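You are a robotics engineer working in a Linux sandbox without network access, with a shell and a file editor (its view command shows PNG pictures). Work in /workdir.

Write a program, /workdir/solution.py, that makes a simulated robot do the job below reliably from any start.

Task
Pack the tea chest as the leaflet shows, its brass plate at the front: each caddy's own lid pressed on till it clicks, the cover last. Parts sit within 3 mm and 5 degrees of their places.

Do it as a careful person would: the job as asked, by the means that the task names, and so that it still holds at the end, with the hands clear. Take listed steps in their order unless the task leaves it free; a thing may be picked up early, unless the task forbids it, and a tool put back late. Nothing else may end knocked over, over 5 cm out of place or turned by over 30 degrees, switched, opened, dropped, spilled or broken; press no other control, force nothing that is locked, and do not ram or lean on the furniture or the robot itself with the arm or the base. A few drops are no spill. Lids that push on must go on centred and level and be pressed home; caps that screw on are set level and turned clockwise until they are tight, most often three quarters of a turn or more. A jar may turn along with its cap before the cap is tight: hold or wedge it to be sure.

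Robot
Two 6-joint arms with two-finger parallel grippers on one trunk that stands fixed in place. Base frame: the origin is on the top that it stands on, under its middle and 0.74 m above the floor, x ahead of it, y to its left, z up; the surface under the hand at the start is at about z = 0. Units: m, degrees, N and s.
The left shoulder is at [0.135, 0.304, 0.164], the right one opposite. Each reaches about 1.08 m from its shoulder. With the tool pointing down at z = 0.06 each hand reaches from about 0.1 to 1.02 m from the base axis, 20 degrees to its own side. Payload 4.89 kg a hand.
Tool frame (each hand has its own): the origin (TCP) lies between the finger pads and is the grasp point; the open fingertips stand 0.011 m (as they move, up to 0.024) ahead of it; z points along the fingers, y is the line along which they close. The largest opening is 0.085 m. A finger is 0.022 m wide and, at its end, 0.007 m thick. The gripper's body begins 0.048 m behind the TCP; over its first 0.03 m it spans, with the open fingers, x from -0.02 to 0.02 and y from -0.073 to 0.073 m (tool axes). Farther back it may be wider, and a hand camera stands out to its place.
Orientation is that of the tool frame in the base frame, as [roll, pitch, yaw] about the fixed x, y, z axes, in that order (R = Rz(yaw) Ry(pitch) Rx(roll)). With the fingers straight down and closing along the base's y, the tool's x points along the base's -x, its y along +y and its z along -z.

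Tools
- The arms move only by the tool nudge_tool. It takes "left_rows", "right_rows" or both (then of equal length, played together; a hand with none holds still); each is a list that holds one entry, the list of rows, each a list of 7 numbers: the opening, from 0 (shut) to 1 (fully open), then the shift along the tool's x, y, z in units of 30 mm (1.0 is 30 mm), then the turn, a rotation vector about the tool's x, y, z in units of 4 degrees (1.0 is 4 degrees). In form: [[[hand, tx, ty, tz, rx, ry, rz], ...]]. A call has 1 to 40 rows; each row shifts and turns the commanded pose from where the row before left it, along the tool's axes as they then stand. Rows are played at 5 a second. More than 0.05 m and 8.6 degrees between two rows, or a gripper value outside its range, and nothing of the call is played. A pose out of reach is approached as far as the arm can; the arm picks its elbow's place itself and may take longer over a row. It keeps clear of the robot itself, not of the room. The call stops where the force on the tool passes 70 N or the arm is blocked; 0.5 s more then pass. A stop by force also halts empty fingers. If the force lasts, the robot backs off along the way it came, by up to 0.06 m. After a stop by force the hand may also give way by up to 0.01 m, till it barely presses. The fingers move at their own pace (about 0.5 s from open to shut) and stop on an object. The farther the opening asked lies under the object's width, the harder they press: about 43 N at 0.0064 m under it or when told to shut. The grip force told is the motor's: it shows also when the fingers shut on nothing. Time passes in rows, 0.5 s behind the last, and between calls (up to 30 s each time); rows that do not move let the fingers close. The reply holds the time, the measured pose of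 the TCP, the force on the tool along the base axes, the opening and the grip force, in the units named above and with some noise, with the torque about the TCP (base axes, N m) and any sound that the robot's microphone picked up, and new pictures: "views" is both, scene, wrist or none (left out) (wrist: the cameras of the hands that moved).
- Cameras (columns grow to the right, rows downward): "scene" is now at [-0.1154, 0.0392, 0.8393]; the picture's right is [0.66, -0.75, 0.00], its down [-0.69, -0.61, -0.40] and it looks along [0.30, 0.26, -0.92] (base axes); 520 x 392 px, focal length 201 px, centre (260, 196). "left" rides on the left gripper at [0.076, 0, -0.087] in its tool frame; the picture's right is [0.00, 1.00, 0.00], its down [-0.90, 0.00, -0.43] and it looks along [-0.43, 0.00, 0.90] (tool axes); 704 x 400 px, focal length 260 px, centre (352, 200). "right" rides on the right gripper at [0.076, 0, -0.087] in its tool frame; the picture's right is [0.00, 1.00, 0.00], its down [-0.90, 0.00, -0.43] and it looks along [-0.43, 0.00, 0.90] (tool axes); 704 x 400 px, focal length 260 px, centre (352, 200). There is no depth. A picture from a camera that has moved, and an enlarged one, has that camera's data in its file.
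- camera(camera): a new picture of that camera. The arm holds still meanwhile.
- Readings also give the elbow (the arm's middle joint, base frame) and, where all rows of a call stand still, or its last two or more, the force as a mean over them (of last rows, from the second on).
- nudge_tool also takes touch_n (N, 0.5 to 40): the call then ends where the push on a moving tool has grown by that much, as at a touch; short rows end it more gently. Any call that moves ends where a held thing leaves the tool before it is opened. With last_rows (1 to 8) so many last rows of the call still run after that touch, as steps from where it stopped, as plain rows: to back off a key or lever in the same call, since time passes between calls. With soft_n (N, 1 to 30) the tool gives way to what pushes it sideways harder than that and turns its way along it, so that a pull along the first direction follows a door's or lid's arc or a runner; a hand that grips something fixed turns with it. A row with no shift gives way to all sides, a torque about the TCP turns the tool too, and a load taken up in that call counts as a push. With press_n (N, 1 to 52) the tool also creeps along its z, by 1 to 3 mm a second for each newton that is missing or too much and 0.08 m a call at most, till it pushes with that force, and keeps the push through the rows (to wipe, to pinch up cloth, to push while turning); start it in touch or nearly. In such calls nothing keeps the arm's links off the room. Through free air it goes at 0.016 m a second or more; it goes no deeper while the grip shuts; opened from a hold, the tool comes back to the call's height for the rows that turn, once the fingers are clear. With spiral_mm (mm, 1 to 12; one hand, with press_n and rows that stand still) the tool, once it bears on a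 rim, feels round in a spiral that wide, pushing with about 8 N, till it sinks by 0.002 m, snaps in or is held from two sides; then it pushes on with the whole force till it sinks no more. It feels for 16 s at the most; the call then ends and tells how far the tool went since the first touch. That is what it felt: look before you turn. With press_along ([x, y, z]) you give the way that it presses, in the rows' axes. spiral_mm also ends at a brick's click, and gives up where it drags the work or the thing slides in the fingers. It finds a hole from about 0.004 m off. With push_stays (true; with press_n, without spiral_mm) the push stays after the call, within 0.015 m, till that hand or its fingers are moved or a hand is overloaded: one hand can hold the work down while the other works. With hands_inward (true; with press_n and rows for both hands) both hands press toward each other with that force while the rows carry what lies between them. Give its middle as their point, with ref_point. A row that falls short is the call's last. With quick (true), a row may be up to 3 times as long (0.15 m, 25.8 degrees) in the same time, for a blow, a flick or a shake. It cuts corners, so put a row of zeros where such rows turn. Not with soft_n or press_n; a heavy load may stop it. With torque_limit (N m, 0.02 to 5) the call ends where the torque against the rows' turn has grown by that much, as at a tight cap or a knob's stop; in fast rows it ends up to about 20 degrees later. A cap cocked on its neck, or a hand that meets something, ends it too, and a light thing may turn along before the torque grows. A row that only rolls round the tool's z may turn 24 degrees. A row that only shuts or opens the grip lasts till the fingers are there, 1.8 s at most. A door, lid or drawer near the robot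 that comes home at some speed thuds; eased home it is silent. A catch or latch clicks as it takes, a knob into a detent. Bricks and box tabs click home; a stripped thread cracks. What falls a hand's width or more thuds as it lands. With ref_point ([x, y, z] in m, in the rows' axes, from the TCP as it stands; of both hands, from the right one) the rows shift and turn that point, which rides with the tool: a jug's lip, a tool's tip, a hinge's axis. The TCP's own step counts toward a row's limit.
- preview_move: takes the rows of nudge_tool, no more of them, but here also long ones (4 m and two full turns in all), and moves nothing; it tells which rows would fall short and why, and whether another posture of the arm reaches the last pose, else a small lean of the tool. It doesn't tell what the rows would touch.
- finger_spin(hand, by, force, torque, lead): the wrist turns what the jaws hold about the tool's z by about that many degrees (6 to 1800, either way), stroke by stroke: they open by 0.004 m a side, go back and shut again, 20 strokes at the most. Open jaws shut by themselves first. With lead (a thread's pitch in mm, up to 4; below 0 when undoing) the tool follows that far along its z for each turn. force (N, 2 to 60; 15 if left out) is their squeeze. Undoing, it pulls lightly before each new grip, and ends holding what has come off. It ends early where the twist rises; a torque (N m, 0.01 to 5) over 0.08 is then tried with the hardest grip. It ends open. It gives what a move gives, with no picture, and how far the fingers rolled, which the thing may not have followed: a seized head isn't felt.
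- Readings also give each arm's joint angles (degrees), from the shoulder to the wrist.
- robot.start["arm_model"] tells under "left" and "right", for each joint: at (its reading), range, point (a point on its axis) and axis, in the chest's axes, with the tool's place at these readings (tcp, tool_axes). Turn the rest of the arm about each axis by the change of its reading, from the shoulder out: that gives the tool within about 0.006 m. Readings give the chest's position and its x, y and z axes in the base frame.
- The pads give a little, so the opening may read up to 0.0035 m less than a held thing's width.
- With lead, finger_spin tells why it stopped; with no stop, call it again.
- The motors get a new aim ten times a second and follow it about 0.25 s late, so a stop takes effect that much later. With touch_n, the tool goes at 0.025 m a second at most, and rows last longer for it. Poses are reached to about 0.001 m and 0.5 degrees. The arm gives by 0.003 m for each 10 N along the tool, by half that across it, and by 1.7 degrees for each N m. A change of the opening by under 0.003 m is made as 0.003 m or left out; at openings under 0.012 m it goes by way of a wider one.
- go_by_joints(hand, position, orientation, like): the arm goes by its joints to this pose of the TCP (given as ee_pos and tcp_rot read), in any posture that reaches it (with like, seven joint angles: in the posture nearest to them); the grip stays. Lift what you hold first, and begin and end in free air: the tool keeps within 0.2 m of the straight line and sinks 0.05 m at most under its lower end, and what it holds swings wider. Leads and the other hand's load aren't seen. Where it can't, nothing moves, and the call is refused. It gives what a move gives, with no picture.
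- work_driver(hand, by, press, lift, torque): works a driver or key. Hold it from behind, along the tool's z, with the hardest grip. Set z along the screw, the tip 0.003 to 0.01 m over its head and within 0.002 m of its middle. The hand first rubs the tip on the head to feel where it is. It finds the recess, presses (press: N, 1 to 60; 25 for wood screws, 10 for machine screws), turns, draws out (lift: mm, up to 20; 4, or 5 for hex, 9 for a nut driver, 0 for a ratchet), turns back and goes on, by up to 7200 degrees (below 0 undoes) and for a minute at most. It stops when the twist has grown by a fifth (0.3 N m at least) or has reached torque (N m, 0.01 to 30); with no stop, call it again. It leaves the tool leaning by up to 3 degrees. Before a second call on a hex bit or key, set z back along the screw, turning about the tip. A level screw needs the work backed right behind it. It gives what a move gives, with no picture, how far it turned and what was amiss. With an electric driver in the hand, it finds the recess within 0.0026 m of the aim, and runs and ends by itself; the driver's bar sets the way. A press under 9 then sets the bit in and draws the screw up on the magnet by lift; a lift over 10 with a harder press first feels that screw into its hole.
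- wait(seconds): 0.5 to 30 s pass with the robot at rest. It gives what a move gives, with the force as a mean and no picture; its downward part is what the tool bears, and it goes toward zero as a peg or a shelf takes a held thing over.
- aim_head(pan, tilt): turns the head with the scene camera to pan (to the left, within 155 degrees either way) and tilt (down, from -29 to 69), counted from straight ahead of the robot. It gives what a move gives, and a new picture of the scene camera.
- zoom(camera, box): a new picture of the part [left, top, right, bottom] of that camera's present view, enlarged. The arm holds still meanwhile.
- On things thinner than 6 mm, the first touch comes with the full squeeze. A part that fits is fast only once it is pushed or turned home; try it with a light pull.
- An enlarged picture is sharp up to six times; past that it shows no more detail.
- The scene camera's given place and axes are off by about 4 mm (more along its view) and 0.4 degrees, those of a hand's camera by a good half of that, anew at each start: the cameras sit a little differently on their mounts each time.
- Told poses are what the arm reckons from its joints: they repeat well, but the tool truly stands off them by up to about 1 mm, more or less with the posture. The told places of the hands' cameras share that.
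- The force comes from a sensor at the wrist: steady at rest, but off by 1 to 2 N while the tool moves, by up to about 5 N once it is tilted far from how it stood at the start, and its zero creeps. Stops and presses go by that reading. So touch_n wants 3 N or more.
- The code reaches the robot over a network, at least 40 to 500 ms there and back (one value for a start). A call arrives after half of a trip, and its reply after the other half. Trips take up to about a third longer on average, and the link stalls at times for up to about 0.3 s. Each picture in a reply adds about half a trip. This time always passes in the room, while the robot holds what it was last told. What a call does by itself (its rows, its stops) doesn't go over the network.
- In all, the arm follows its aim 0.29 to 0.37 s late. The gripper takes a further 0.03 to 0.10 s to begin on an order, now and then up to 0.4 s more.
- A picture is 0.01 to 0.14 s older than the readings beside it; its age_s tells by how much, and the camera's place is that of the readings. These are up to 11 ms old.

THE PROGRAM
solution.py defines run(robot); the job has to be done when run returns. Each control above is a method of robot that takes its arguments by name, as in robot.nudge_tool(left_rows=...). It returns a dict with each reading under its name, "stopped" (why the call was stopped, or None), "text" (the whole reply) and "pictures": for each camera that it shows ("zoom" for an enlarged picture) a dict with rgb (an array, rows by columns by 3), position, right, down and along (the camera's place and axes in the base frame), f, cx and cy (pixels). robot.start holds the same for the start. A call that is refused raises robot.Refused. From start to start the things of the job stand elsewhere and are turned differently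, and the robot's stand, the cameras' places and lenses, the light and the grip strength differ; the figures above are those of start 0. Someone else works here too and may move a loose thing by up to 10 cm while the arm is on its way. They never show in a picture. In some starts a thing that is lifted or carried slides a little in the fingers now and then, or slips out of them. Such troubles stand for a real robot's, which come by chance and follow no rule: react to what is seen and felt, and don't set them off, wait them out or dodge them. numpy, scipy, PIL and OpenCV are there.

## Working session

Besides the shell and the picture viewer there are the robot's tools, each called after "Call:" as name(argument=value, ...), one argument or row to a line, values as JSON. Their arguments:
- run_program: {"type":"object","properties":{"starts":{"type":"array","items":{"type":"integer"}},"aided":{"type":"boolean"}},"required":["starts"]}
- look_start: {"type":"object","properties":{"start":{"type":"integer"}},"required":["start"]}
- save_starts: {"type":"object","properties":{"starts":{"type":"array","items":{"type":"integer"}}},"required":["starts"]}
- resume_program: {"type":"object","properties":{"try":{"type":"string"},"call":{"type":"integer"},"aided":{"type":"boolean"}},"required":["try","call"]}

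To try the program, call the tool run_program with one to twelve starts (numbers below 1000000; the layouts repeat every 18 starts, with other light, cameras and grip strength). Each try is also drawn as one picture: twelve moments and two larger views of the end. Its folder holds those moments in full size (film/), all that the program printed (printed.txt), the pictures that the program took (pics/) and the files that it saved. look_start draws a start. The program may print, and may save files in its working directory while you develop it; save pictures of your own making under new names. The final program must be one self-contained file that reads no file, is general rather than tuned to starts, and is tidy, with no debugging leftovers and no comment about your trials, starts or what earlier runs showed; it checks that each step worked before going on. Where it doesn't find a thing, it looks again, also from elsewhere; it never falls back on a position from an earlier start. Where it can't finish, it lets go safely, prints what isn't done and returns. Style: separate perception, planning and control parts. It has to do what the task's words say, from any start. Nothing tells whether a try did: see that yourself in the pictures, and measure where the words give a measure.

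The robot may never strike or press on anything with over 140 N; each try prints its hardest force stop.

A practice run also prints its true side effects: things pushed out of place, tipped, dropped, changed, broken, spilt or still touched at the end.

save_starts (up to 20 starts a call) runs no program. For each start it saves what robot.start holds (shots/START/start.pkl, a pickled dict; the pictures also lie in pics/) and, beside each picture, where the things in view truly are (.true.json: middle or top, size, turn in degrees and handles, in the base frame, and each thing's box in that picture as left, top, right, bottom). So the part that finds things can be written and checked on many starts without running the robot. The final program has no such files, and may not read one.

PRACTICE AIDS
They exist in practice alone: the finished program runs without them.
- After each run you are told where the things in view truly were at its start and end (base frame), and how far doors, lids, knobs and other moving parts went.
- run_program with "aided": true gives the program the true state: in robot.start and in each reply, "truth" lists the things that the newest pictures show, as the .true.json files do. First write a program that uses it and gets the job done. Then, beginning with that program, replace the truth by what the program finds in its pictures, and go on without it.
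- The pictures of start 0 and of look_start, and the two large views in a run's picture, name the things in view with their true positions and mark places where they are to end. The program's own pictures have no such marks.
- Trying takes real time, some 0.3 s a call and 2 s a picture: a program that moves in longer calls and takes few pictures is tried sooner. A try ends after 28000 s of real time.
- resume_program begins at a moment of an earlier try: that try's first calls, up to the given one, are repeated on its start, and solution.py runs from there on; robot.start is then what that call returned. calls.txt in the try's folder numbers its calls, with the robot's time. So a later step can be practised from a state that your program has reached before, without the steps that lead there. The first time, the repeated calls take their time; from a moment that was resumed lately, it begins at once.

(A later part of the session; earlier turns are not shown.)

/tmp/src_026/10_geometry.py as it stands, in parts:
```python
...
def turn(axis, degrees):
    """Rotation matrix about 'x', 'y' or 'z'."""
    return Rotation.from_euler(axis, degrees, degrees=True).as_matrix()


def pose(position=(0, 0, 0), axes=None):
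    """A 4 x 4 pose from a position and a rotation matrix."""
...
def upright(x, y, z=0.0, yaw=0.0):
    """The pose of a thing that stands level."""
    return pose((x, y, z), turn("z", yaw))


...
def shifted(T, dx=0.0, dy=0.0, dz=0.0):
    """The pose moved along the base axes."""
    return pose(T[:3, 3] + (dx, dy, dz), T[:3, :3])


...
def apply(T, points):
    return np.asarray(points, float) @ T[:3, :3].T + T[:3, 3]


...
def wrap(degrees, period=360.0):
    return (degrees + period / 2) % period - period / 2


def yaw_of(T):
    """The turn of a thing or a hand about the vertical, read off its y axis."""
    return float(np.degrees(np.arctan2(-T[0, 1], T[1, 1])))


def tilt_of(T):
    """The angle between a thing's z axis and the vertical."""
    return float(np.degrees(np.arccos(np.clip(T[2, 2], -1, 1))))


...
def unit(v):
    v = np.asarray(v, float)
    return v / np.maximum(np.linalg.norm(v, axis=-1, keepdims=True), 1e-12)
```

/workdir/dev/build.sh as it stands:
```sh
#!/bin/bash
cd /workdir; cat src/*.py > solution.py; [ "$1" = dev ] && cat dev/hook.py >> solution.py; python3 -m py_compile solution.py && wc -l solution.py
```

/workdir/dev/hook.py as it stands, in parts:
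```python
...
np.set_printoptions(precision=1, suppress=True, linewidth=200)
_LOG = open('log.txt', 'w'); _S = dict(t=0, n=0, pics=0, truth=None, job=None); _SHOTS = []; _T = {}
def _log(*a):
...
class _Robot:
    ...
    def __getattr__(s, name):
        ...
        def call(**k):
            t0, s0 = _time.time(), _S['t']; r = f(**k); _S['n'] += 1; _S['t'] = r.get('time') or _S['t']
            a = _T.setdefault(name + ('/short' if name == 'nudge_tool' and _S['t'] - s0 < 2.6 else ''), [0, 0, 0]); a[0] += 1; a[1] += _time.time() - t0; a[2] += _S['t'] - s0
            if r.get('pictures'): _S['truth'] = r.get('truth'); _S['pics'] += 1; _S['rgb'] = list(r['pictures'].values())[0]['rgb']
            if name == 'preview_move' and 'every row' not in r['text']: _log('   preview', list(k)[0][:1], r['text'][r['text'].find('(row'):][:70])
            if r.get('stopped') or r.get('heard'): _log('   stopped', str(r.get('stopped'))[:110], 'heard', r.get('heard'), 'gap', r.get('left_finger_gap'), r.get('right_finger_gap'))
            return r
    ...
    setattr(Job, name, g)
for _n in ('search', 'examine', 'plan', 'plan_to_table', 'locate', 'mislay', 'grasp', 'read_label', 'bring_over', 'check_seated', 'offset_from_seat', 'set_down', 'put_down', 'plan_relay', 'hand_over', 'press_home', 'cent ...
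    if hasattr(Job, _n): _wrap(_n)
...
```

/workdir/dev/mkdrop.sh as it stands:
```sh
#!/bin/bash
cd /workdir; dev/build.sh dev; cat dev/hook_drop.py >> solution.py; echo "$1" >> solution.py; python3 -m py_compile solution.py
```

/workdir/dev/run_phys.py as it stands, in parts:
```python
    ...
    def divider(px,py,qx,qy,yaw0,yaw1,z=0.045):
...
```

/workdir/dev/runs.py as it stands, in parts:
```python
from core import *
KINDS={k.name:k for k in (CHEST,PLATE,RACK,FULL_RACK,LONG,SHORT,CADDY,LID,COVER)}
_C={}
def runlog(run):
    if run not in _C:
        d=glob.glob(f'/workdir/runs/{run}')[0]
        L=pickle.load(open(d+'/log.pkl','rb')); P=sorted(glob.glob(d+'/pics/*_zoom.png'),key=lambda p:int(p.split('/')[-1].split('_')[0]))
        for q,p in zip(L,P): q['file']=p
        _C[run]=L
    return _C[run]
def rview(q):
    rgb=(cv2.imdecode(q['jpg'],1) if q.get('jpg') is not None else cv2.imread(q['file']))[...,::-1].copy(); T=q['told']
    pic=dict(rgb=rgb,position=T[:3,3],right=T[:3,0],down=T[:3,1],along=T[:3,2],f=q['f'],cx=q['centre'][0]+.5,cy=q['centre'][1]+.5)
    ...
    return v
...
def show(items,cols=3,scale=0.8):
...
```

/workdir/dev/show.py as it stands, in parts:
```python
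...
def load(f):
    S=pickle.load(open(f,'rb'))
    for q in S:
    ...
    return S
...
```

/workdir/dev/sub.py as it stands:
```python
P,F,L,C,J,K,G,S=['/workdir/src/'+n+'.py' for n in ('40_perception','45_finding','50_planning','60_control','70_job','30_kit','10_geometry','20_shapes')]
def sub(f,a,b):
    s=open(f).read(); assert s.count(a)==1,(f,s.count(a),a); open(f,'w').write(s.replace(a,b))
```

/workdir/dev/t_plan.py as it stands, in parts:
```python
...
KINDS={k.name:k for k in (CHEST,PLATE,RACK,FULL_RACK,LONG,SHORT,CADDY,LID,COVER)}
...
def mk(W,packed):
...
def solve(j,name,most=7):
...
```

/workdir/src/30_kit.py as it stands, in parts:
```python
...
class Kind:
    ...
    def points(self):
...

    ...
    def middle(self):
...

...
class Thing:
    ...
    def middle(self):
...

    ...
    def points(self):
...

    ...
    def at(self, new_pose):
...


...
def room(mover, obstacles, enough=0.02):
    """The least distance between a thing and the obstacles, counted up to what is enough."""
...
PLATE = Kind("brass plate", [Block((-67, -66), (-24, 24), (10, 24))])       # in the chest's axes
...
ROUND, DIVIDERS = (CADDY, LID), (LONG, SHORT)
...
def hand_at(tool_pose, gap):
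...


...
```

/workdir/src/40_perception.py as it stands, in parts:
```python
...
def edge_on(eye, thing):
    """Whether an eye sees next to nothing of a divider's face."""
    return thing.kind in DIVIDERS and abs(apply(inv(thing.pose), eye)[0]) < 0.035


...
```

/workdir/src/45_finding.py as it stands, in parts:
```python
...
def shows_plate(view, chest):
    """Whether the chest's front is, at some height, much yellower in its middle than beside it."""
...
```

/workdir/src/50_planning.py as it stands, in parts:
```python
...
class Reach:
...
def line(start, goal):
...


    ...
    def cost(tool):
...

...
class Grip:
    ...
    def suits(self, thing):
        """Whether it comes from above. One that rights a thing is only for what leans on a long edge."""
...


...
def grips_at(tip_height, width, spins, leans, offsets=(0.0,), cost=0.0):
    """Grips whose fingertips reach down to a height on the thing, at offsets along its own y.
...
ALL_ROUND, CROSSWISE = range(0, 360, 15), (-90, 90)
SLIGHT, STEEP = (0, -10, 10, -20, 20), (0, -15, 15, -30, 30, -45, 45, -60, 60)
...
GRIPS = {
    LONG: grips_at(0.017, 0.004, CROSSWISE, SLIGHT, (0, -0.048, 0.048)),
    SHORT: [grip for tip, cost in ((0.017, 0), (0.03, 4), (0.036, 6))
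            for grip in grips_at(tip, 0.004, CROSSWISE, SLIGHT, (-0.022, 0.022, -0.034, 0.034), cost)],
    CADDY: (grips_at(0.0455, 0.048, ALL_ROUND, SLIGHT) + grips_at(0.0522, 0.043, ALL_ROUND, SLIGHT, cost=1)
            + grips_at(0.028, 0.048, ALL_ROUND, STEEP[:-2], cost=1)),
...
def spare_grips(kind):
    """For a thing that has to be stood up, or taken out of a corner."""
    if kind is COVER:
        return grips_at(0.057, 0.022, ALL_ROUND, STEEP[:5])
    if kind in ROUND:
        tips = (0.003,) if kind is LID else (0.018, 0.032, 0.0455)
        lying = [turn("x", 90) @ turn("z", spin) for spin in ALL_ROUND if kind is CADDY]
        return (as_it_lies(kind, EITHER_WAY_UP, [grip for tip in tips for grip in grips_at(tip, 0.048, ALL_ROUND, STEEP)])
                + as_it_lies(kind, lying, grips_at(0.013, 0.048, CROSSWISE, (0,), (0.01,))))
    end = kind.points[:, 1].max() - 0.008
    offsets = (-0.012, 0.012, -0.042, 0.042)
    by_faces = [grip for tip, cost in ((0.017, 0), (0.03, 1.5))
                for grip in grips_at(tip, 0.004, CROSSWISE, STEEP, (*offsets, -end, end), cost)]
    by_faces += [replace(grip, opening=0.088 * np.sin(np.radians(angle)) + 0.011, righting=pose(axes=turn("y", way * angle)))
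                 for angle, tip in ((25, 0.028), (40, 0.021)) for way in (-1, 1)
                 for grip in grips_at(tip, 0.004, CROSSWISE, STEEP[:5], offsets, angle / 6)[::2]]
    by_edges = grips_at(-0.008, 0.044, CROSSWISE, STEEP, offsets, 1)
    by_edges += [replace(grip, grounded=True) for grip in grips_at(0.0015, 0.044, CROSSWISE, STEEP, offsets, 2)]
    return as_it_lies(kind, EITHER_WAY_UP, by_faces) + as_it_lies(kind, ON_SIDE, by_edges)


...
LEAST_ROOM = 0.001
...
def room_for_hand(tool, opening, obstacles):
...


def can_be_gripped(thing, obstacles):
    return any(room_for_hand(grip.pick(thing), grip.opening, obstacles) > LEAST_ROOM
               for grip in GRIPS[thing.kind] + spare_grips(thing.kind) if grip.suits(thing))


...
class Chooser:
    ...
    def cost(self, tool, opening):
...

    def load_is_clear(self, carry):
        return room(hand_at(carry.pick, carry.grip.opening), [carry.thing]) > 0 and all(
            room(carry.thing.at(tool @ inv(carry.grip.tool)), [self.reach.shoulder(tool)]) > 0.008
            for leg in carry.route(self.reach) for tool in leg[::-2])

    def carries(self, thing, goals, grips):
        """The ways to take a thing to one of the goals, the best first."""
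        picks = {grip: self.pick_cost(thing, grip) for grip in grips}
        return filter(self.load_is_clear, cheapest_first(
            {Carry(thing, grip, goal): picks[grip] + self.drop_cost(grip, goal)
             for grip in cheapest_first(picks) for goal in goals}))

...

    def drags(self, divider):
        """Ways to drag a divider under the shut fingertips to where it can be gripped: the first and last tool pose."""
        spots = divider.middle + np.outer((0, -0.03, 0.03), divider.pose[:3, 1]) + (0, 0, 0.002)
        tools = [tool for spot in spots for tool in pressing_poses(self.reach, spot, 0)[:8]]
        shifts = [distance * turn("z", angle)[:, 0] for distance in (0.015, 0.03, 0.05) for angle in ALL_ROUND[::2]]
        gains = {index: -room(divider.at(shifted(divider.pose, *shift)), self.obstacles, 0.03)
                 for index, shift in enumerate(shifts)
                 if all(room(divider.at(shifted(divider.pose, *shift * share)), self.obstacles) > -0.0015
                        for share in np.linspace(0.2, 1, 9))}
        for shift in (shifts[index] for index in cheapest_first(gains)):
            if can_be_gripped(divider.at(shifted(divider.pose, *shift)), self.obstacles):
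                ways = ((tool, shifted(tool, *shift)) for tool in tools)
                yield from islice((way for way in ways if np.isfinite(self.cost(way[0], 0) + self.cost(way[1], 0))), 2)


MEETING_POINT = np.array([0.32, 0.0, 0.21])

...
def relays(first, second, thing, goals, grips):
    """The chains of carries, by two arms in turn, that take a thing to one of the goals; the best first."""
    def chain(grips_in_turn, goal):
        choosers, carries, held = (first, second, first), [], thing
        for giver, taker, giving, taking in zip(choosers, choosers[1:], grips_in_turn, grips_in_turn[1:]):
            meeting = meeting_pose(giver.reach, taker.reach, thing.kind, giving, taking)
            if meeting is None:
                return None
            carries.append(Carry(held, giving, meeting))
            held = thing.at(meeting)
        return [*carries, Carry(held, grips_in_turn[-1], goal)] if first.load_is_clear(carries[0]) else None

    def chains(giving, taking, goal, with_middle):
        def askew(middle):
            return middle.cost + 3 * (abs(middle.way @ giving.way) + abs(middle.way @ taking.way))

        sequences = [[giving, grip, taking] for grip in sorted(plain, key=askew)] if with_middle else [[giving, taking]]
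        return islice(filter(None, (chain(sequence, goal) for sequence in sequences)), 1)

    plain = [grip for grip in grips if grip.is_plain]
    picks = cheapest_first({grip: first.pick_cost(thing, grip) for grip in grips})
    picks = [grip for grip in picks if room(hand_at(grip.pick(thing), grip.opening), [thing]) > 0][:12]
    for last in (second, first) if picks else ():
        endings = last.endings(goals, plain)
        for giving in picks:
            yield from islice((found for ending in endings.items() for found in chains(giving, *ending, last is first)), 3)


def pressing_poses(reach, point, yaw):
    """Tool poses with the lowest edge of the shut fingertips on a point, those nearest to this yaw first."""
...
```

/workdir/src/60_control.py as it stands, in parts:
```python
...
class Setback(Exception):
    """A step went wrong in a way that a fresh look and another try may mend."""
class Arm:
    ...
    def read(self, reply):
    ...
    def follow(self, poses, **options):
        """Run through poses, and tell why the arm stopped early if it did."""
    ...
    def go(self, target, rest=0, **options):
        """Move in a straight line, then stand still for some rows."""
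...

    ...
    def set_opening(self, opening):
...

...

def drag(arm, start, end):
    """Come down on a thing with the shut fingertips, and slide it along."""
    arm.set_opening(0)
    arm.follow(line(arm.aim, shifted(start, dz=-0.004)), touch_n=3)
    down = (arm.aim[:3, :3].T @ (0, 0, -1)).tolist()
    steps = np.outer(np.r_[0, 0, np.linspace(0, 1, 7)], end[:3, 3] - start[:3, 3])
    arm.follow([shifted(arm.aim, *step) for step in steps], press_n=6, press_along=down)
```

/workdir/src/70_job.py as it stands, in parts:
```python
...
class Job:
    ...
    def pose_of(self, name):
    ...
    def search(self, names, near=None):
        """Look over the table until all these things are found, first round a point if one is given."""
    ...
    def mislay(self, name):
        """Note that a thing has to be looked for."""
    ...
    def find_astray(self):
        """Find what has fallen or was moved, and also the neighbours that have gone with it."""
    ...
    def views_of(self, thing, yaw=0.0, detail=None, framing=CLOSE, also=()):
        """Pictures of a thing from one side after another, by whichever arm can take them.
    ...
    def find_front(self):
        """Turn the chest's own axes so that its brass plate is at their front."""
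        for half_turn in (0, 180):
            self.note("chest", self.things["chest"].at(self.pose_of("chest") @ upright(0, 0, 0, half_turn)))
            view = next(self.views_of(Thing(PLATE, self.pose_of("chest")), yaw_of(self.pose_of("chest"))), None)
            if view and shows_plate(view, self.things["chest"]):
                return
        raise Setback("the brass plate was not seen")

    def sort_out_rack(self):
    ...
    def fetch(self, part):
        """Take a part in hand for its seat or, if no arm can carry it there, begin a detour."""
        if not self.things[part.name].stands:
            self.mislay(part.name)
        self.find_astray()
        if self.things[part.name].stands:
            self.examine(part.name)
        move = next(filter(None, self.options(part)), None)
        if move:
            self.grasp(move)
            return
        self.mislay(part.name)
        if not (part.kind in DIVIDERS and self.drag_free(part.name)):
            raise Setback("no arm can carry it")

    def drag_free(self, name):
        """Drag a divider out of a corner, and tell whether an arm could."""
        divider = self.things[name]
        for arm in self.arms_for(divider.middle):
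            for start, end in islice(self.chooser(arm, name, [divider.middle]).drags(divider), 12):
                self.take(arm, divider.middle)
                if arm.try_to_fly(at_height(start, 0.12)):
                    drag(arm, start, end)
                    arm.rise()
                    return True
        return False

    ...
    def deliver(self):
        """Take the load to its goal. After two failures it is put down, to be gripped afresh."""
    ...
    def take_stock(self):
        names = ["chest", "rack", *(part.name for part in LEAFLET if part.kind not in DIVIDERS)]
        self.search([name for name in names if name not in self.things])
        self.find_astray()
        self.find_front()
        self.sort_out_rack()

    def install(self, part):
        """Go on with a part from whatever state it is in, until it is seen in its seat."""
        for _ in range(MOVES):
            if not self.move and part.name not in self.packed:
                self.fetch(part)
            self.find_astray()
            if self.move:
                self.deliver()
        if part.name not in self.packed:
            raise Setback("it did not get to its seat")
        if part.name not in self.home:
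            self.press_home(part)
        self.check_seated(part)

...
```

```bash
cd /workdir/dev; (python3 fall.py 1 200 > /tmp/f1.txt 2>&1 &) ; (python3 fall.py 2 200 > /tmp/f2.txt 2>&1 &); cat > e5.py <<'EOF'
from sub import *
s=open(L).read()
a=s.index('    def drags(self'); b=s.index('MEETING_POINT =')
s=s[:a]+'''    def nudges(self, divider):
        """Ways for the shut fingertips to push a divider to where it can be gripped: the first and last tool pose."""
        heading = np.degrees(np.arctan2(divider.pose[1, 1], divider.pose[0, 1]))
        for distance, yaw in product((0.015, 0.03, 0.045), heading + np.array([0, 180, 90, -90])):
            way = turn("z", yaw)[:, 0]
            track = [divider.at(shifted(divider.pose, *way * step)) for step in np.arange(distance, 0, -0.003)]
            if all(room(there, self.obstacles) > -0.0015 for there in track) and can_be_gripped(track[0], self.obstacles):
                rear = divider.points[divider.points @ way < (divider.points @ way).min() + 0.003]
                spot = np.r_[rear.mean(axis=0)[:2] - 0.016 * way[:2], max(rear[:, 2].mean() - 0.005, 0.0015)]
                pushes = ([shifted(tool, *way * step) for step in np.linspace(0, distance + 0.006, 4)]
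                          for tool in pressing_poses(self.reach, spot, yaw) if room(hand_at(tool, 0), [divider]) > 0.002)
                yield from islice(((push[0], push[-1]) for push in pushes
                                   if all(np.isfinite(self.cost(tool, 0)) for tool in push)), 2)


'''+s[b:]
open(L,'w').write(s)
sub(L,'''    offsets = (-0.012, 0.012, -0.042, 0.042)
    by_faces = [grip for tip, cost in ((0.017, 0), (0.03, 1.5))
                for grip in grips_at(tip, 0.004, CROSSWISE, STEEP, (*offsets, -end, end), cost)]
''','''    offsets = (-0.012, 0.012, -0.042, 0.042, -end, end)
    by_faces = [grip for tip, cost in ((0.017, 0), (0.03, 1.5)) for grip in grips_at(tip, 0.004, CROSSWISE, STEEP, offsets, cost)]
''')
sub(L,'''def can_be_gripped(thing, obstacles):
    return any(room_for_hand(grip.pick(thing), grip.opening, obstacles) > LEAST_ROOM
               for grip in GRIPS[thing.kind] + spare_grips(thing.kind) if grip.suits(thing))
''','''def fingers_can_close(thing, grip, obstacles):
    """Whether the open fingers fit round a thing, and meet nothing else as they shut."""
    pick = grip.pick(thing)
    return room(hand_at(pick, grip.opening), [thing]) > 0 and all(
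        room(hand_at(pick, gap), obstacles) > LEAST_ROOM for gap in np.arange(grip.width, grip.opening, 0.015))


def can_be_gripped(thing, obstacles):
    return any(room_for_hand(grip.pick(thing), grip.opening, obstacles) > LEAST_ROOM and fingers_can_close(thing, grip, obstacles)
               for grip in GRIPS[thing.kind] + spare_grips(thing.kind) if grip.suits(thing))
''')
sub(L,'''    def load_is_clear(self, carry):
        return room(hand_at(carry.pick, carry.grip.opening), [carry.thing]) > 0 and all(
''','''    def is_clear(self, carry):
        return fingers_can_close(carry.thing, carry.grip, self.obstacles) and all(
''')
sub(L,"filter(self.load_is_clear,","filter(self.is_clear,")
sub(L,"first.load_is_clear(","first.is_clear(")
sub(L,'''    picks = [grip for grip in picks if room(hand_at(grip.pick(thing), grip.opening), [thing]) > 0][:12]''','''    picks = list(islice((grip for grip in picks if fingers_can_close(thing, grip, first.obstacles)), 12))''')
s=open(C).read()
s=s[:s.index('def drag(')]+'''def nudge(arm, start, end):
    """Come down beside a thing with the shut fingertips, and push it along."""
    arm.set_opening(0)
    if arm.follow(line(arm.aim, shifted(start, dz=-0.002)), touch_n=3):
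        arm.go(shifted(arm.aim, dz=0.0015))
    arm.follow(line(arm.aim, shifted(arm.aim, *(end - start)[:3, 3])), touch_n=8)
    arm.follow(line(arm.aim, shifted(arm.aim, *0.005 * unit((start - end)[:3, 3]))))
'''
open(C,'w').write(s)
s=open(J).read().replace('drag_free','nudge_free').replace('Drag a divider','Push a divider').replace('.drags(','.nudges(').replace(' drag(arm',' nudge(arm'); open(J,'w').write(s)
sub(J,'''            self.find_astray()
            if self.move:
                self.deliver()
''','''            if self.move:
                self.find_astray()
                self.deliver()
''')
sub(J,'''        self.search([name for name in names if name not in self.things])
''','''        unknown = [name for name in names if name not in self.things]
        if unknown:
            self.search(unknown)
''')
sub(J,'''            view = next(self.views_of(Thing(PLATE, self.pose_of("chest")), yaw_of(self.pose_of("chest"))), None)
            if view and shows_plate(view, self.things["chest"]):
                return
        raise Setback("the brass plate was not seen")
''','''            views = self.views_of(Thing(PLATE, self.pose_of("chest")), yaw_of(self.pose_of("chest")))
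            if any(shows_plate(view, self.things["chest"]) for view in islice(views, 2)):
                return
        self.mislay("chest")
        raise Setback("the brass plate was not seen")
''')
sub(P,'''    """Whether an eye sees next to nothing of a divider's face."""
    return thing.kind in DIVIDERS and abs(apply(inv(thing.pose), eye)[0]) < 0.035
''','''    """Whether an eye sees next to nothing of the face of a divider or of the brass plate."""
    behind = apply(inv(thing.pose), eye)[0] - thing.kind.middle[0]
    return abs(behind) < 0.035 if thing.kind in DIVIDERS else thing.kind is PLATE and behind > -0.045
''')
EOF
python3 e5.py; sed -i 's/\.drags(/.nudges(/' t_plan.py; cat > t_cover.py <<'EOF'
exec(open('/workdir/dev/t_plan.py').read().split("if __name__")[0])
from collections import Counter
def where(W,t):
    r=apply(inv(W['rack'].pose),t.middle); c=apply(inv(W['chest'].pose),t.middle)
    return 'rack' if abs(r[0])<.075 and abs(r[1])<.08 else 'chest' if abs(c[0])<.075 and abs(c[1])<.11 else 'else'
def case(seed,n):
    name,p,W,packed,st=pickle.load(open(f'/workdir/dev/keep/falls_{seed}.pkl','rb'))[n]; W={k:Thing(KINDS[a],b) for k,(a,b) in W.items()}
    W[name]=W[name].at(p)
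    if tilt_of(p)<8 and abs(p[2,1])<.02: W[name]=W[name].at(upright(*W[name].middle[:2],p[2,3],yaw_of(p)))
    return name,W,packed,st
if __name__=='__main__':
  seed=int(sys.argv[1]); S=Counter()
  for n in eval(sys.argv[2]):
    name,W,packed,st=case(seed,n); t=W[name]; t0=time.time(); j=mk(W,packed)
    o=solve(j,name)
    if name[0]=='f' and o[-1]=='SEAT' and not j.things['second short divider'].stands: o+=solve(j,'second short divider')
    txt=' | '.join(o); k='STUCK0' if 'drags 0' in txt else 'nudge' if 'STUCK' in txt else 'way' if 'cover>' in txt or 'caddy>' in txt or 'lid>' in txt else 'R' if 'w4R' in txt else 'relay' if txt.count(':w')>1 else 'direct'
    S[where(W,t),k]+=1
    if k in('STUCK0','nudge','way') or len(sys.argv)>3: print(seed,n,'st',st,name[:8],where(W,t),f"t{tilt_of(t.pose):.0f} e{np.degrees(np.arcsin(t.pose[2,1])):.0f}",np.round(apply(inv(W['chest' if where(W,t)=='chest' else 'rack'].pose),t.middle)*1000),f"y{wrap(np.degrees(np.arctan2(t.pose[1,1],t.pose[0,1]))-90,180):.0f}",txt[:90],f"{time.time()-t0:.0f}s",flush=True)
  print(sorted(S.items()))
EOF
sleep 200; cat /tmp/f1.txt /tmp/f2.txt; (timeout 370 python3 t_cover.py 1 'range(90)' > /tmp/c1.txt 2>&1 & timeout 370 python3 t_cover.py 2 'range(90)' > /tmp/c2.txt 2>&1; wait); cat /tmp/c1.txt /tmp/c2.txt | cut -c1-200
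```

```text
no plan 24 0
no plan 24 0
no plan 24 0
done 180.3046636581421
done 181.5701389312744
1 24 st 7 long div rack t27 e2 [ 60. -53.  24.] y-0 cover>tab l:w22 0/0y-0>0/0y-0  | rack l:w4R25 -2/2y90>0/0y90  | SEAT 2s
1 30 st 20 second s rack t90 e-0 [40.  3. 20.] y3 cover>tab l:w22 0/0y7>0/0y-0  | rack l:w44g 0/0y93>-21/-38y-69 r:w4 0/-45y150>-30/0y90  |  2s
1 36 st 28 long div rack t51 e0 [ 55. -30.  16.] y1 cover>tab l:w22 0/0y5>0/0y-0  | rack l:w4R25 0/26y-89>0/0y-90  | SEAT 2s
1 47 st 26 second s rack t116 e0 [-67.   2.  11.] y0 STUCK drags 24 2s
1 81 st 45 second s else t95 e1 [-78.   4.   4.] y-8 STUCK drags 12 1s
2 6 st 49 long div rack t96 e0 [ 74. -18.   4.] y0 cover>tab l:w22 0/0y0>0/0y-0  | rack l:w44g -0/6y90>-38/21y-112 r:w4 0/45y-0>60/0y-90 l:w4 1s
2 68 st 24 first sh chest t43 e-7 [-14. 108.  24.] y83 cover>tab l:w22 0/0y0>0/0y-0  | rack l:w44g 23/-47y-15>-0/-45y0 r:w4 -30/30y55>0/0y90  | S 6s
2 73 st 49 long div rack t96 e-0 [ 73. -11.   4.] y-1 cover>tab l:w22 0/0y0>0/0y-0  | rack l:w44g 0/6y89>-38/21y-112 r:w4 0/45y-0>60/0y-90 l:w4  2s
[(('chest', 'direct'), 2), (('chest', 'relay'), 4), (('chest', 'way'), 1), (('else', 'R'), 7), (('else', 'direct'), 5), (('else', 'relay'), 18), (('rack', 'R'), 16), (('rack', 'direct'), 10), (('rack'
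```

```bash
cd /workdir/dev; pgrep -af "python3 (t_cover|fall)" | head; tail -n 2 /tmp/c1.txt /tmp/c2.txt | cut -c1-400; cd ..; dev/build.sh
```

```text
==> /tmp/c1.txt <==
1 47 st 26 second s rack t116 e0 [-67.   2.  11.] y0 STUCK drags 24 2s
1 81 st 45 second s else t95 e1 [-78.   4.   4.] y-8 STUCK drags 12 1s

==> /tmp/c2.txt <==
2 73 st 49 long div rack t96 e-0 [ 73. -11.   4.] y-1 cover>tab l:w22 0/0y0>0/0y-0  | rack l:w44g 0/6y89>-38/21y-112 r:w4 0/45y-0>60/0y-90 l:w4  2s
[(('chest', 'direct'), 2), (('chest', 'relay'), 4), (('chest', 'way'), 1), (('else', 'R'), 7), (('else', 'direct'), 5), (('else', 'relay'), 18), (('rack', 'R'), 16), (('rack', 'direct'), 10), (('rack', 'relay'), 25), (('rack', 'way'), 2)]
2469 solution.py
```

```bash
cd /workdir/dev; for r in 034_start44 034_start49 034_start43 034_start24 033_start21 034_start41; do echo == $r; grep -v "picture#\|preview" ../runs/$r/log.txt | grep -B3 -A7 "righting [24][05]" | grep "ANYHOW\|->\|fit#\|gap\|SETBACK grasp\|  at (" | cut -c1-170 | head -16; done
```

```text
== 034_start44
[58 98s]   ANYHOW long divider 0.2 round [337. 151.  22.] s0.81 at [325.2 244.6  17.5] tilt 51 err[ 0.2 -1.4 -0.5] dyaw 0.1 TILT 55 long
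[67 127s]   ANYHOW long divider 0.05 round [325. 245.  18.] s0.77 at [325.1 244.7  19. ] tilt 49 err[ 0.1 -1.3  1. ] dyaw 0.1 TILT 55 long
[68 127s]   -> left pick (316.5,286.8,49.2 y89.1 t9.4) drop (338.5,227.3,48.9 y-89.9 t0.0) w 0.004 open 0.068  righting 40 goal tilt 0 rack
[70 149s]   fit#19 refit long divider 0.76 (307.7,244.8,4.7 y179.2 t49.4) moved[-0.7 -0.2  0. ] err[-0.6 -1.5  1. ] dyaw 0.2 TILT 55 long
[72 152s]       at (322.9,286.2,93.9 y88.9 t9.4) aim [323.  286.2  93.6] F [ 1.9  0.1 -0.4] M [ 2. 26.  1.] 6
[73 155s]       at (315.5,286.8,49.4 y88.9 t9.4) aim [315.7 286.5  49.2] F [ 1.7 -0.6 -0.3] M [10. 24.  1.] 6
[76 165s] SETBACK grasp the fingers did not close on it
[95 207s]   fit#25 refit short divider 0.54 (298.5,268.6,4.0 y0.1 t0.0) moved[-0.  -0.4 -0. ] err[-0.5 -1.4 -0. ] dyaw 0.1 TILT 7 short
[95 207s]   ANYHOW long divider 0.05 round [326. 245.  17.] s0.71 at [325.  244.6  19.2] tilt 50 err[ 0.  -1.4  1.2] dyaw 0.4 TILT 55 long
[96 207s]   -> left pick (316.3,286.2,49.9 y-90.5 t9.8) drop (338.3,311.3,48.9 y-89.9 t0.0) w 0.004 open 0.068  righting 40 goal tilt 0 rack
[98 229s]   fit#26 refit long divider 0.75 (307.7,245.0,5.0 y-0.7 t49.8) moved[-0.5 -0.   0. ] err[-0.5 -1.4  1.2] dyaw 0.3 TILT 55 long
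[100 232s]       at (323.3,285.7,94.0 y-90.5 t9.9) aim [323.6 285.4  94.2] F [ 1.7 -0.6 -0.2] M [12. 25.  1.] 6
[101 235s]       at (315.6,286.4,49.8 y-90.5 t9.9) aim [315.9 286.2  49.9] F [ 1.5 -0.1  0.2] M [ 5. 21.  1.] 6
[104 244s] SETBACK grasp the fingers did not close on it
== 034_start49
[221 346s]   -> left pick (181.7,713.8,46.9 y90.1 t21.6) drop (206.5,718.0,51.0 y90.0 t15.0) w 0.004 open 0.068  righting 40 goal tilt 180 rack
[223 386s]   fit#40 refit short divider 0.85 (205.0,666.3,25.5 y-0.4 t56.5) moved[-0.   0.4  0. ] err[-0.4  0.6  0.4] dyaw -0.4 TILT 122 short
[225 388s]       at (194.4,725.3,88.9 y90.1 t21.7) aim [194.3 725.3  88.7] F [0.8 1.  0.5] M [-11.   8.  -1.] 6
[226 391s]       at (181.7,714.1,46.6 y90.1 t21.7) aim [181.9 714.3  46.9] F [0.3 0.7 0.1] M [-7.  4. -2.] 6
[229 394s] SETBACK grasp the fingers did not close on it
== 034_start43
[242 399s]   ANYHOW short divider 0.05 round [283. 586.  18.] s0.76 at [282.4 586.5  17.9] tilt 130 err[ 0.4 -1.5 -0.1] dyaw -0.0 TILT 130 short
[243 399s]   -> left pick (273.8,580.8,52.6 y-113.3 t35.9) drop (207.5,700.7,52.5 y90.3 t60.0) w 0.004 open 0.048  righting 25 goal tilt 90 rack
[245 436s]   fit#39 refit short divider 0.87 (266.5,591.4,32.1 y157.8 t49.7) moved[-0.1 -0.8  0. ] err[ 0.3 -2.3 -0.1] dyaw -0.2 TILT 130 short
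[247 439s]       at (266.3,605.6,89.6 y-113.3 t35.8) aim [266.5 605.4  89. ] F [ 0.7 -1.8  1.3] M [28. 13. -1.] 6
[248 442s]       at (273.3,579.5,52.8 y-113.3 t35.8) aim [273.6 580.   52.6] F [ 1.4 -1.9  0.9] M [28. 21. -8.] 6
[249 443s]   gap 0.0041
[253 452s]   fit#40 fit_held short divider 0.75 (208.2,723.8,161.6 y90.1 t90.0) moved[ 1.  -1.1  1.9] err[ 1.2  1.8 -1.4] dyaw 87.1 TILT 92 short
[629 1290s]   ANYHOW lid 0.05 round [465. 432.   6.] s0.87 at [465.2 432.    6.9] tilt 0 err[ 1.2 -1.  -1.1] dyaw 31.8 TILT 0 black
[630 1290s]   -> left pick (286.3,436.4,76.4 y-78.8 t18.8) drop (208.3,701.0,76.5 y90.2 t60.0) w 0.004 open 0.048  righting 25 goal tilt 90 rack
[632 1326s]   fit#116 refit short divider 0.78 (306.4,424.2,57.6 y10.5 t31.3) moved[ 0.4 -2.   0. ] err[ 11.1 -58.9 -12.2] dyaw 83.5 TILT 31 short
[634 1328s]       at (286.9,448.3,118.9 y-78.7 t18.9) aim [287.  448.8 119. ] F [ 0.7 -0.2  1.2] M [ 9. 10. -1.] 6
[635 1331s]       at (286.5,433.6,76.2 y-78.7 t19.0) aim [286.7 434.3  76.4] F [ 1.  -0.3  1.1] M [ 8. 15. -3.] 6
[636 1332s]   gap 0.0067
[640 1341s]   fit#117 fit_held short divider 0.57 (208.3,724.8,153.2 y-89.5 t90.0) moved[ 0.7  0.8 -1.5] err[  0.4   3.8 -62.8] dyaw -0.5 TILT 93 short
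[790 1624s]   ANYHOW short divider 0.05 round [294. 431.  39.] s0.84 at [293.2 431.8  39.5] tilt 148 err[ 10.2 -56.2 -12.5] dyaw 80.6 TILT 31 short
[791 1624s]   -> left pick (289.4,416.8,72.2 y-79.3 t18.5) drop (206.1,699.9,52.5 y90.4 t60.0) w 0.004 open 0.048  righting 25 goal tilt 90 rack
== 034_start24
[314 659s]   ANYHOW short divider 0.2 round [282.  33.  54.] s0.85 at [219.1 208.5  18.9] tilt 56 err[-0.9 -0.5  0.9] dyaw 0.1 TILT 55 short
[323 683s]   ANYHOW short divider 0.05 round [219. 209.  19.] s0.88 at [220.  208.4  17.9] tilt 54 err[ 0.  -0.6 -0.1] dyaw 0.1 TILT 55 short
[324 683s]   -> left pick (226.8,166.7,49.0 y-89.8 t14.4) drop (208.0,176.8,48.9 y-89.7 t0.0) w 0.004 open 0.068  righting 40 goal tilt 0 rack
[326 704s]   fit#74 refit short divider 0.85 (237.9,208.1,5.1 y0.3 t54.4) moved[-0.1 -0.3  0. ] err[-0.  -0.9 -0.1] dyaw 0.3 TILT 55 short
[328 707s]       at (215.6,166.7,92.6 y-89.4 t14.4) aim [215.6 166.8  92.6] F [0.9 0.2 1. ] M [-4. 15.  1.] 6
[329 710s]       at (226.5,166.6,49.6 y-89.4 t14.4) aim [226.9 166.4  49. ] F [0.8 0.7 1.1] M [-11.  11.   0.] 6
[330 711s]   gap 0.004
[334 714s]   fit#75 fit_held short divider 0.82 (208.1,184.0,100.2 y0.5 t0.2) moved[-0.1  0.   0. ] err[ 0.2 -1.   0.2] dyaw 0.5 TILT 1 short
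== 033_start21
[294 487s]   fit#54 refit rack 0.98 (248.1,220.7,0.0 y0.1 t0.0) moved[-0.2  0.1 -0. ] 
[295 487s]   -> left pick (227.5,178.7,48.6 y-89.9 t14.3) drop (208.2,178.6,48.9 y-89.9 t0.0) w 0.004 open 0.068  righting 40 goal tilt 0 rack
[297 492s]   fit#55 refit short divider 0.88 (238.6,220.4,5.0 y0.0 t54.3) moved[ 0.1 -0.1  0. ] err[ 0.8  0.5 -0.2] dyaw 0.0 TILT 55 short
[299 495s]       at (216.4,178.9,91.9 y-89.8 t14.3) aim [216.4 178.7  92.2] F [ 0.3  0.6 -0.1] M [-7.  4. -1.] 6
[300 497s]       at (227.9,178.5,48.2 y-89.9 t14.2) aim [227.6 178.6  48.6] F [0.7 0.2 0.5] M [-3. 11.  0.] 6
[301 499s]   gap 0.0041
[305 501s]   fit#56 fit_held short divider 0.77 (209.2,173.1,100.0 y0.1 t0.1) moved[  1.3 -13.    0. ] err[  1.2 -11.8   3. ] dyaw 0.1 TILT 3 short
== 034_start41
```

```bash
cd /workdir/dev; grep -v "picture#\|preview" ../runs/034_start44/log.txt | awk -F'[][ ]' '$2>=72 && $2<=77' | cut -c1-230;  grep -v "picture#\|preview" ../runs/034_start49/log.txt | awk -F'[][ ]' '$2>=225 && $2<=230' | cut -c1-230; grep -n "nudge_tool" ../runs/034_start44/calls.txt | sed -n '38,46p' | cut -c1-200; python3 -c "
from runs import *
show([('034_start44',17),('034_start44',18),('034_start44',19),('034_start49',38),('034_start49',39),('034_start49',40)],3,0.75)"
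```

```text
[72 152s]       at (322.9,286.2,93.9 y88.9 t9.4) aim [323.  286.2  93.6] F [ 1.9  0.1 -0.4] M [ 2. 26.  1.] 6
[73 155s]       at (315.5,286.8,49.4 y88.9 t9.4) aim [315.7 286.5  49.2] F [ 1.7 -0.6 -0.3] M [10. 24.  1.] 6
[74 161s] mislay long divider
[76 165s] SETBACK grasp the fingers did not close on it
[76 165s] SETBACK install the fingers did not close on it
[77 166s] install long divider
[77 166s] mislay long divider
[77 166s] locate long divider   
[225 388s]       at (194.4,725.3,88.9 y90.1 t21.7) aim [194.3 725.3  88.7] F [0.8 1.  0.5] M [-11.   8.  -1.] 6
[226 391s]       at (181.7,714.1,46.6 y90.1 t21.7) aim [181.9 714.3  46.9] F [0.3 0.7 0.1] M [-7.  4. -2.] 6
[227 392s] mislay second short divider
[229 394s] SETBACK grasp the fingers did not close on it
[229 394s] SETBACK install the fingers did not close on it
[230 396s] install second short divider
[230 396s] mislay second short divider
[230 396s] locate second short divider   
79:79 170.3 s nudge_tool
82:82 174.1 s nudge_tool
85:85 179.4 s nudge_tool
88:88 197.9 s nudge_tool
91:91 201.5 s nudge_tool
94:94 206.9 s nudge_tool
97:97 228.9 s nudge_tool
99:99 230.7 s nudge_tool
100:100 232.1 s nudge_tool
```

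View /workdir/pics/a.png

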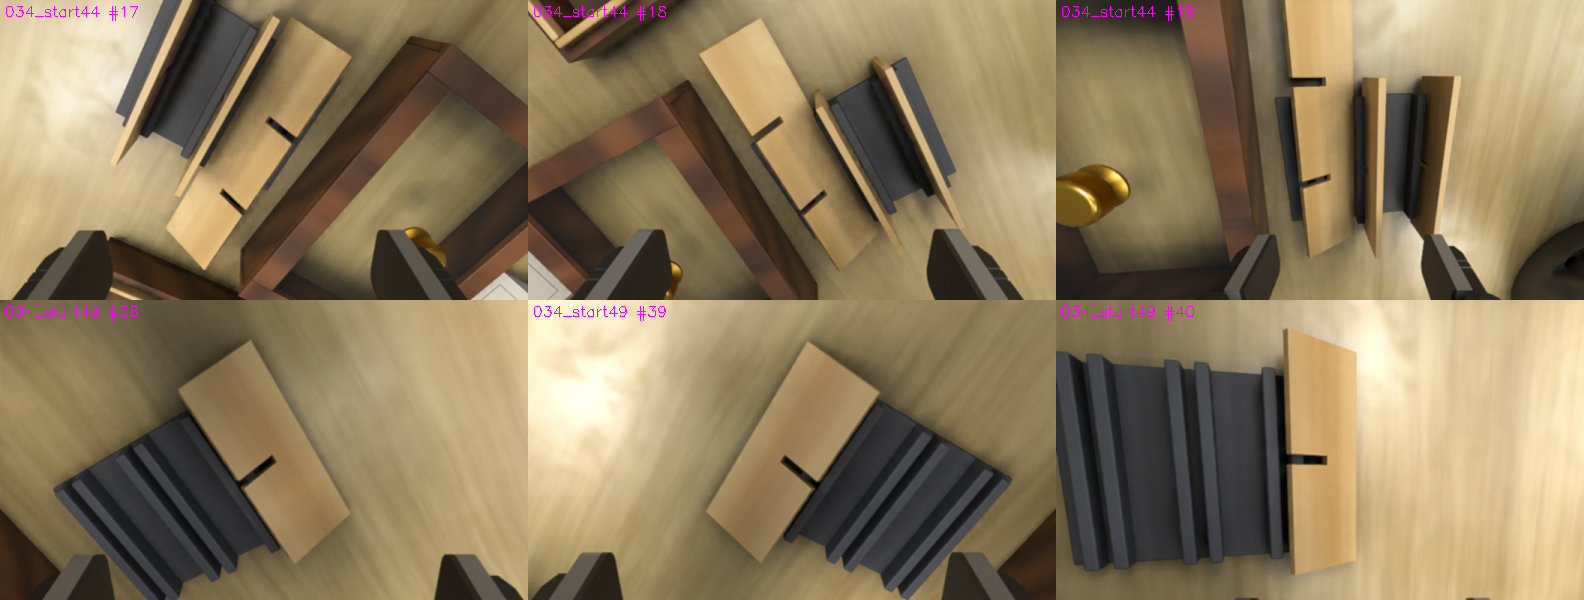

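```bash
cd /workdir; python3 - <<'EOF'
s=open('dev/hook.py').read()
s=s.replace("            t0, s0 = _time.time(), _S['t']; r = f(**k)","            if _S['t'] > _TMAX: print('TIME CAP'); raise SystemError\n            t0, s0 = _time.time(), _S['t']; r = f(**k)").replace("_SHOTS = []; _T = {}","_SHOTS = []; _T = {}; _TMAX = 2400")
s=s.replace("'plan_relay', 'hand_over',","'plan_relay', 'hand_over', 'nudge_free',")
open('dev/hook.py','w').write(s)
EOF
dev/mkdrop.sh '_P = {LONG: .7, SHORT: .9}; _MOST = 3; _ONLY = DIVIDERS; _TMAX = 1100'
```

```text
2555 solution.py
```

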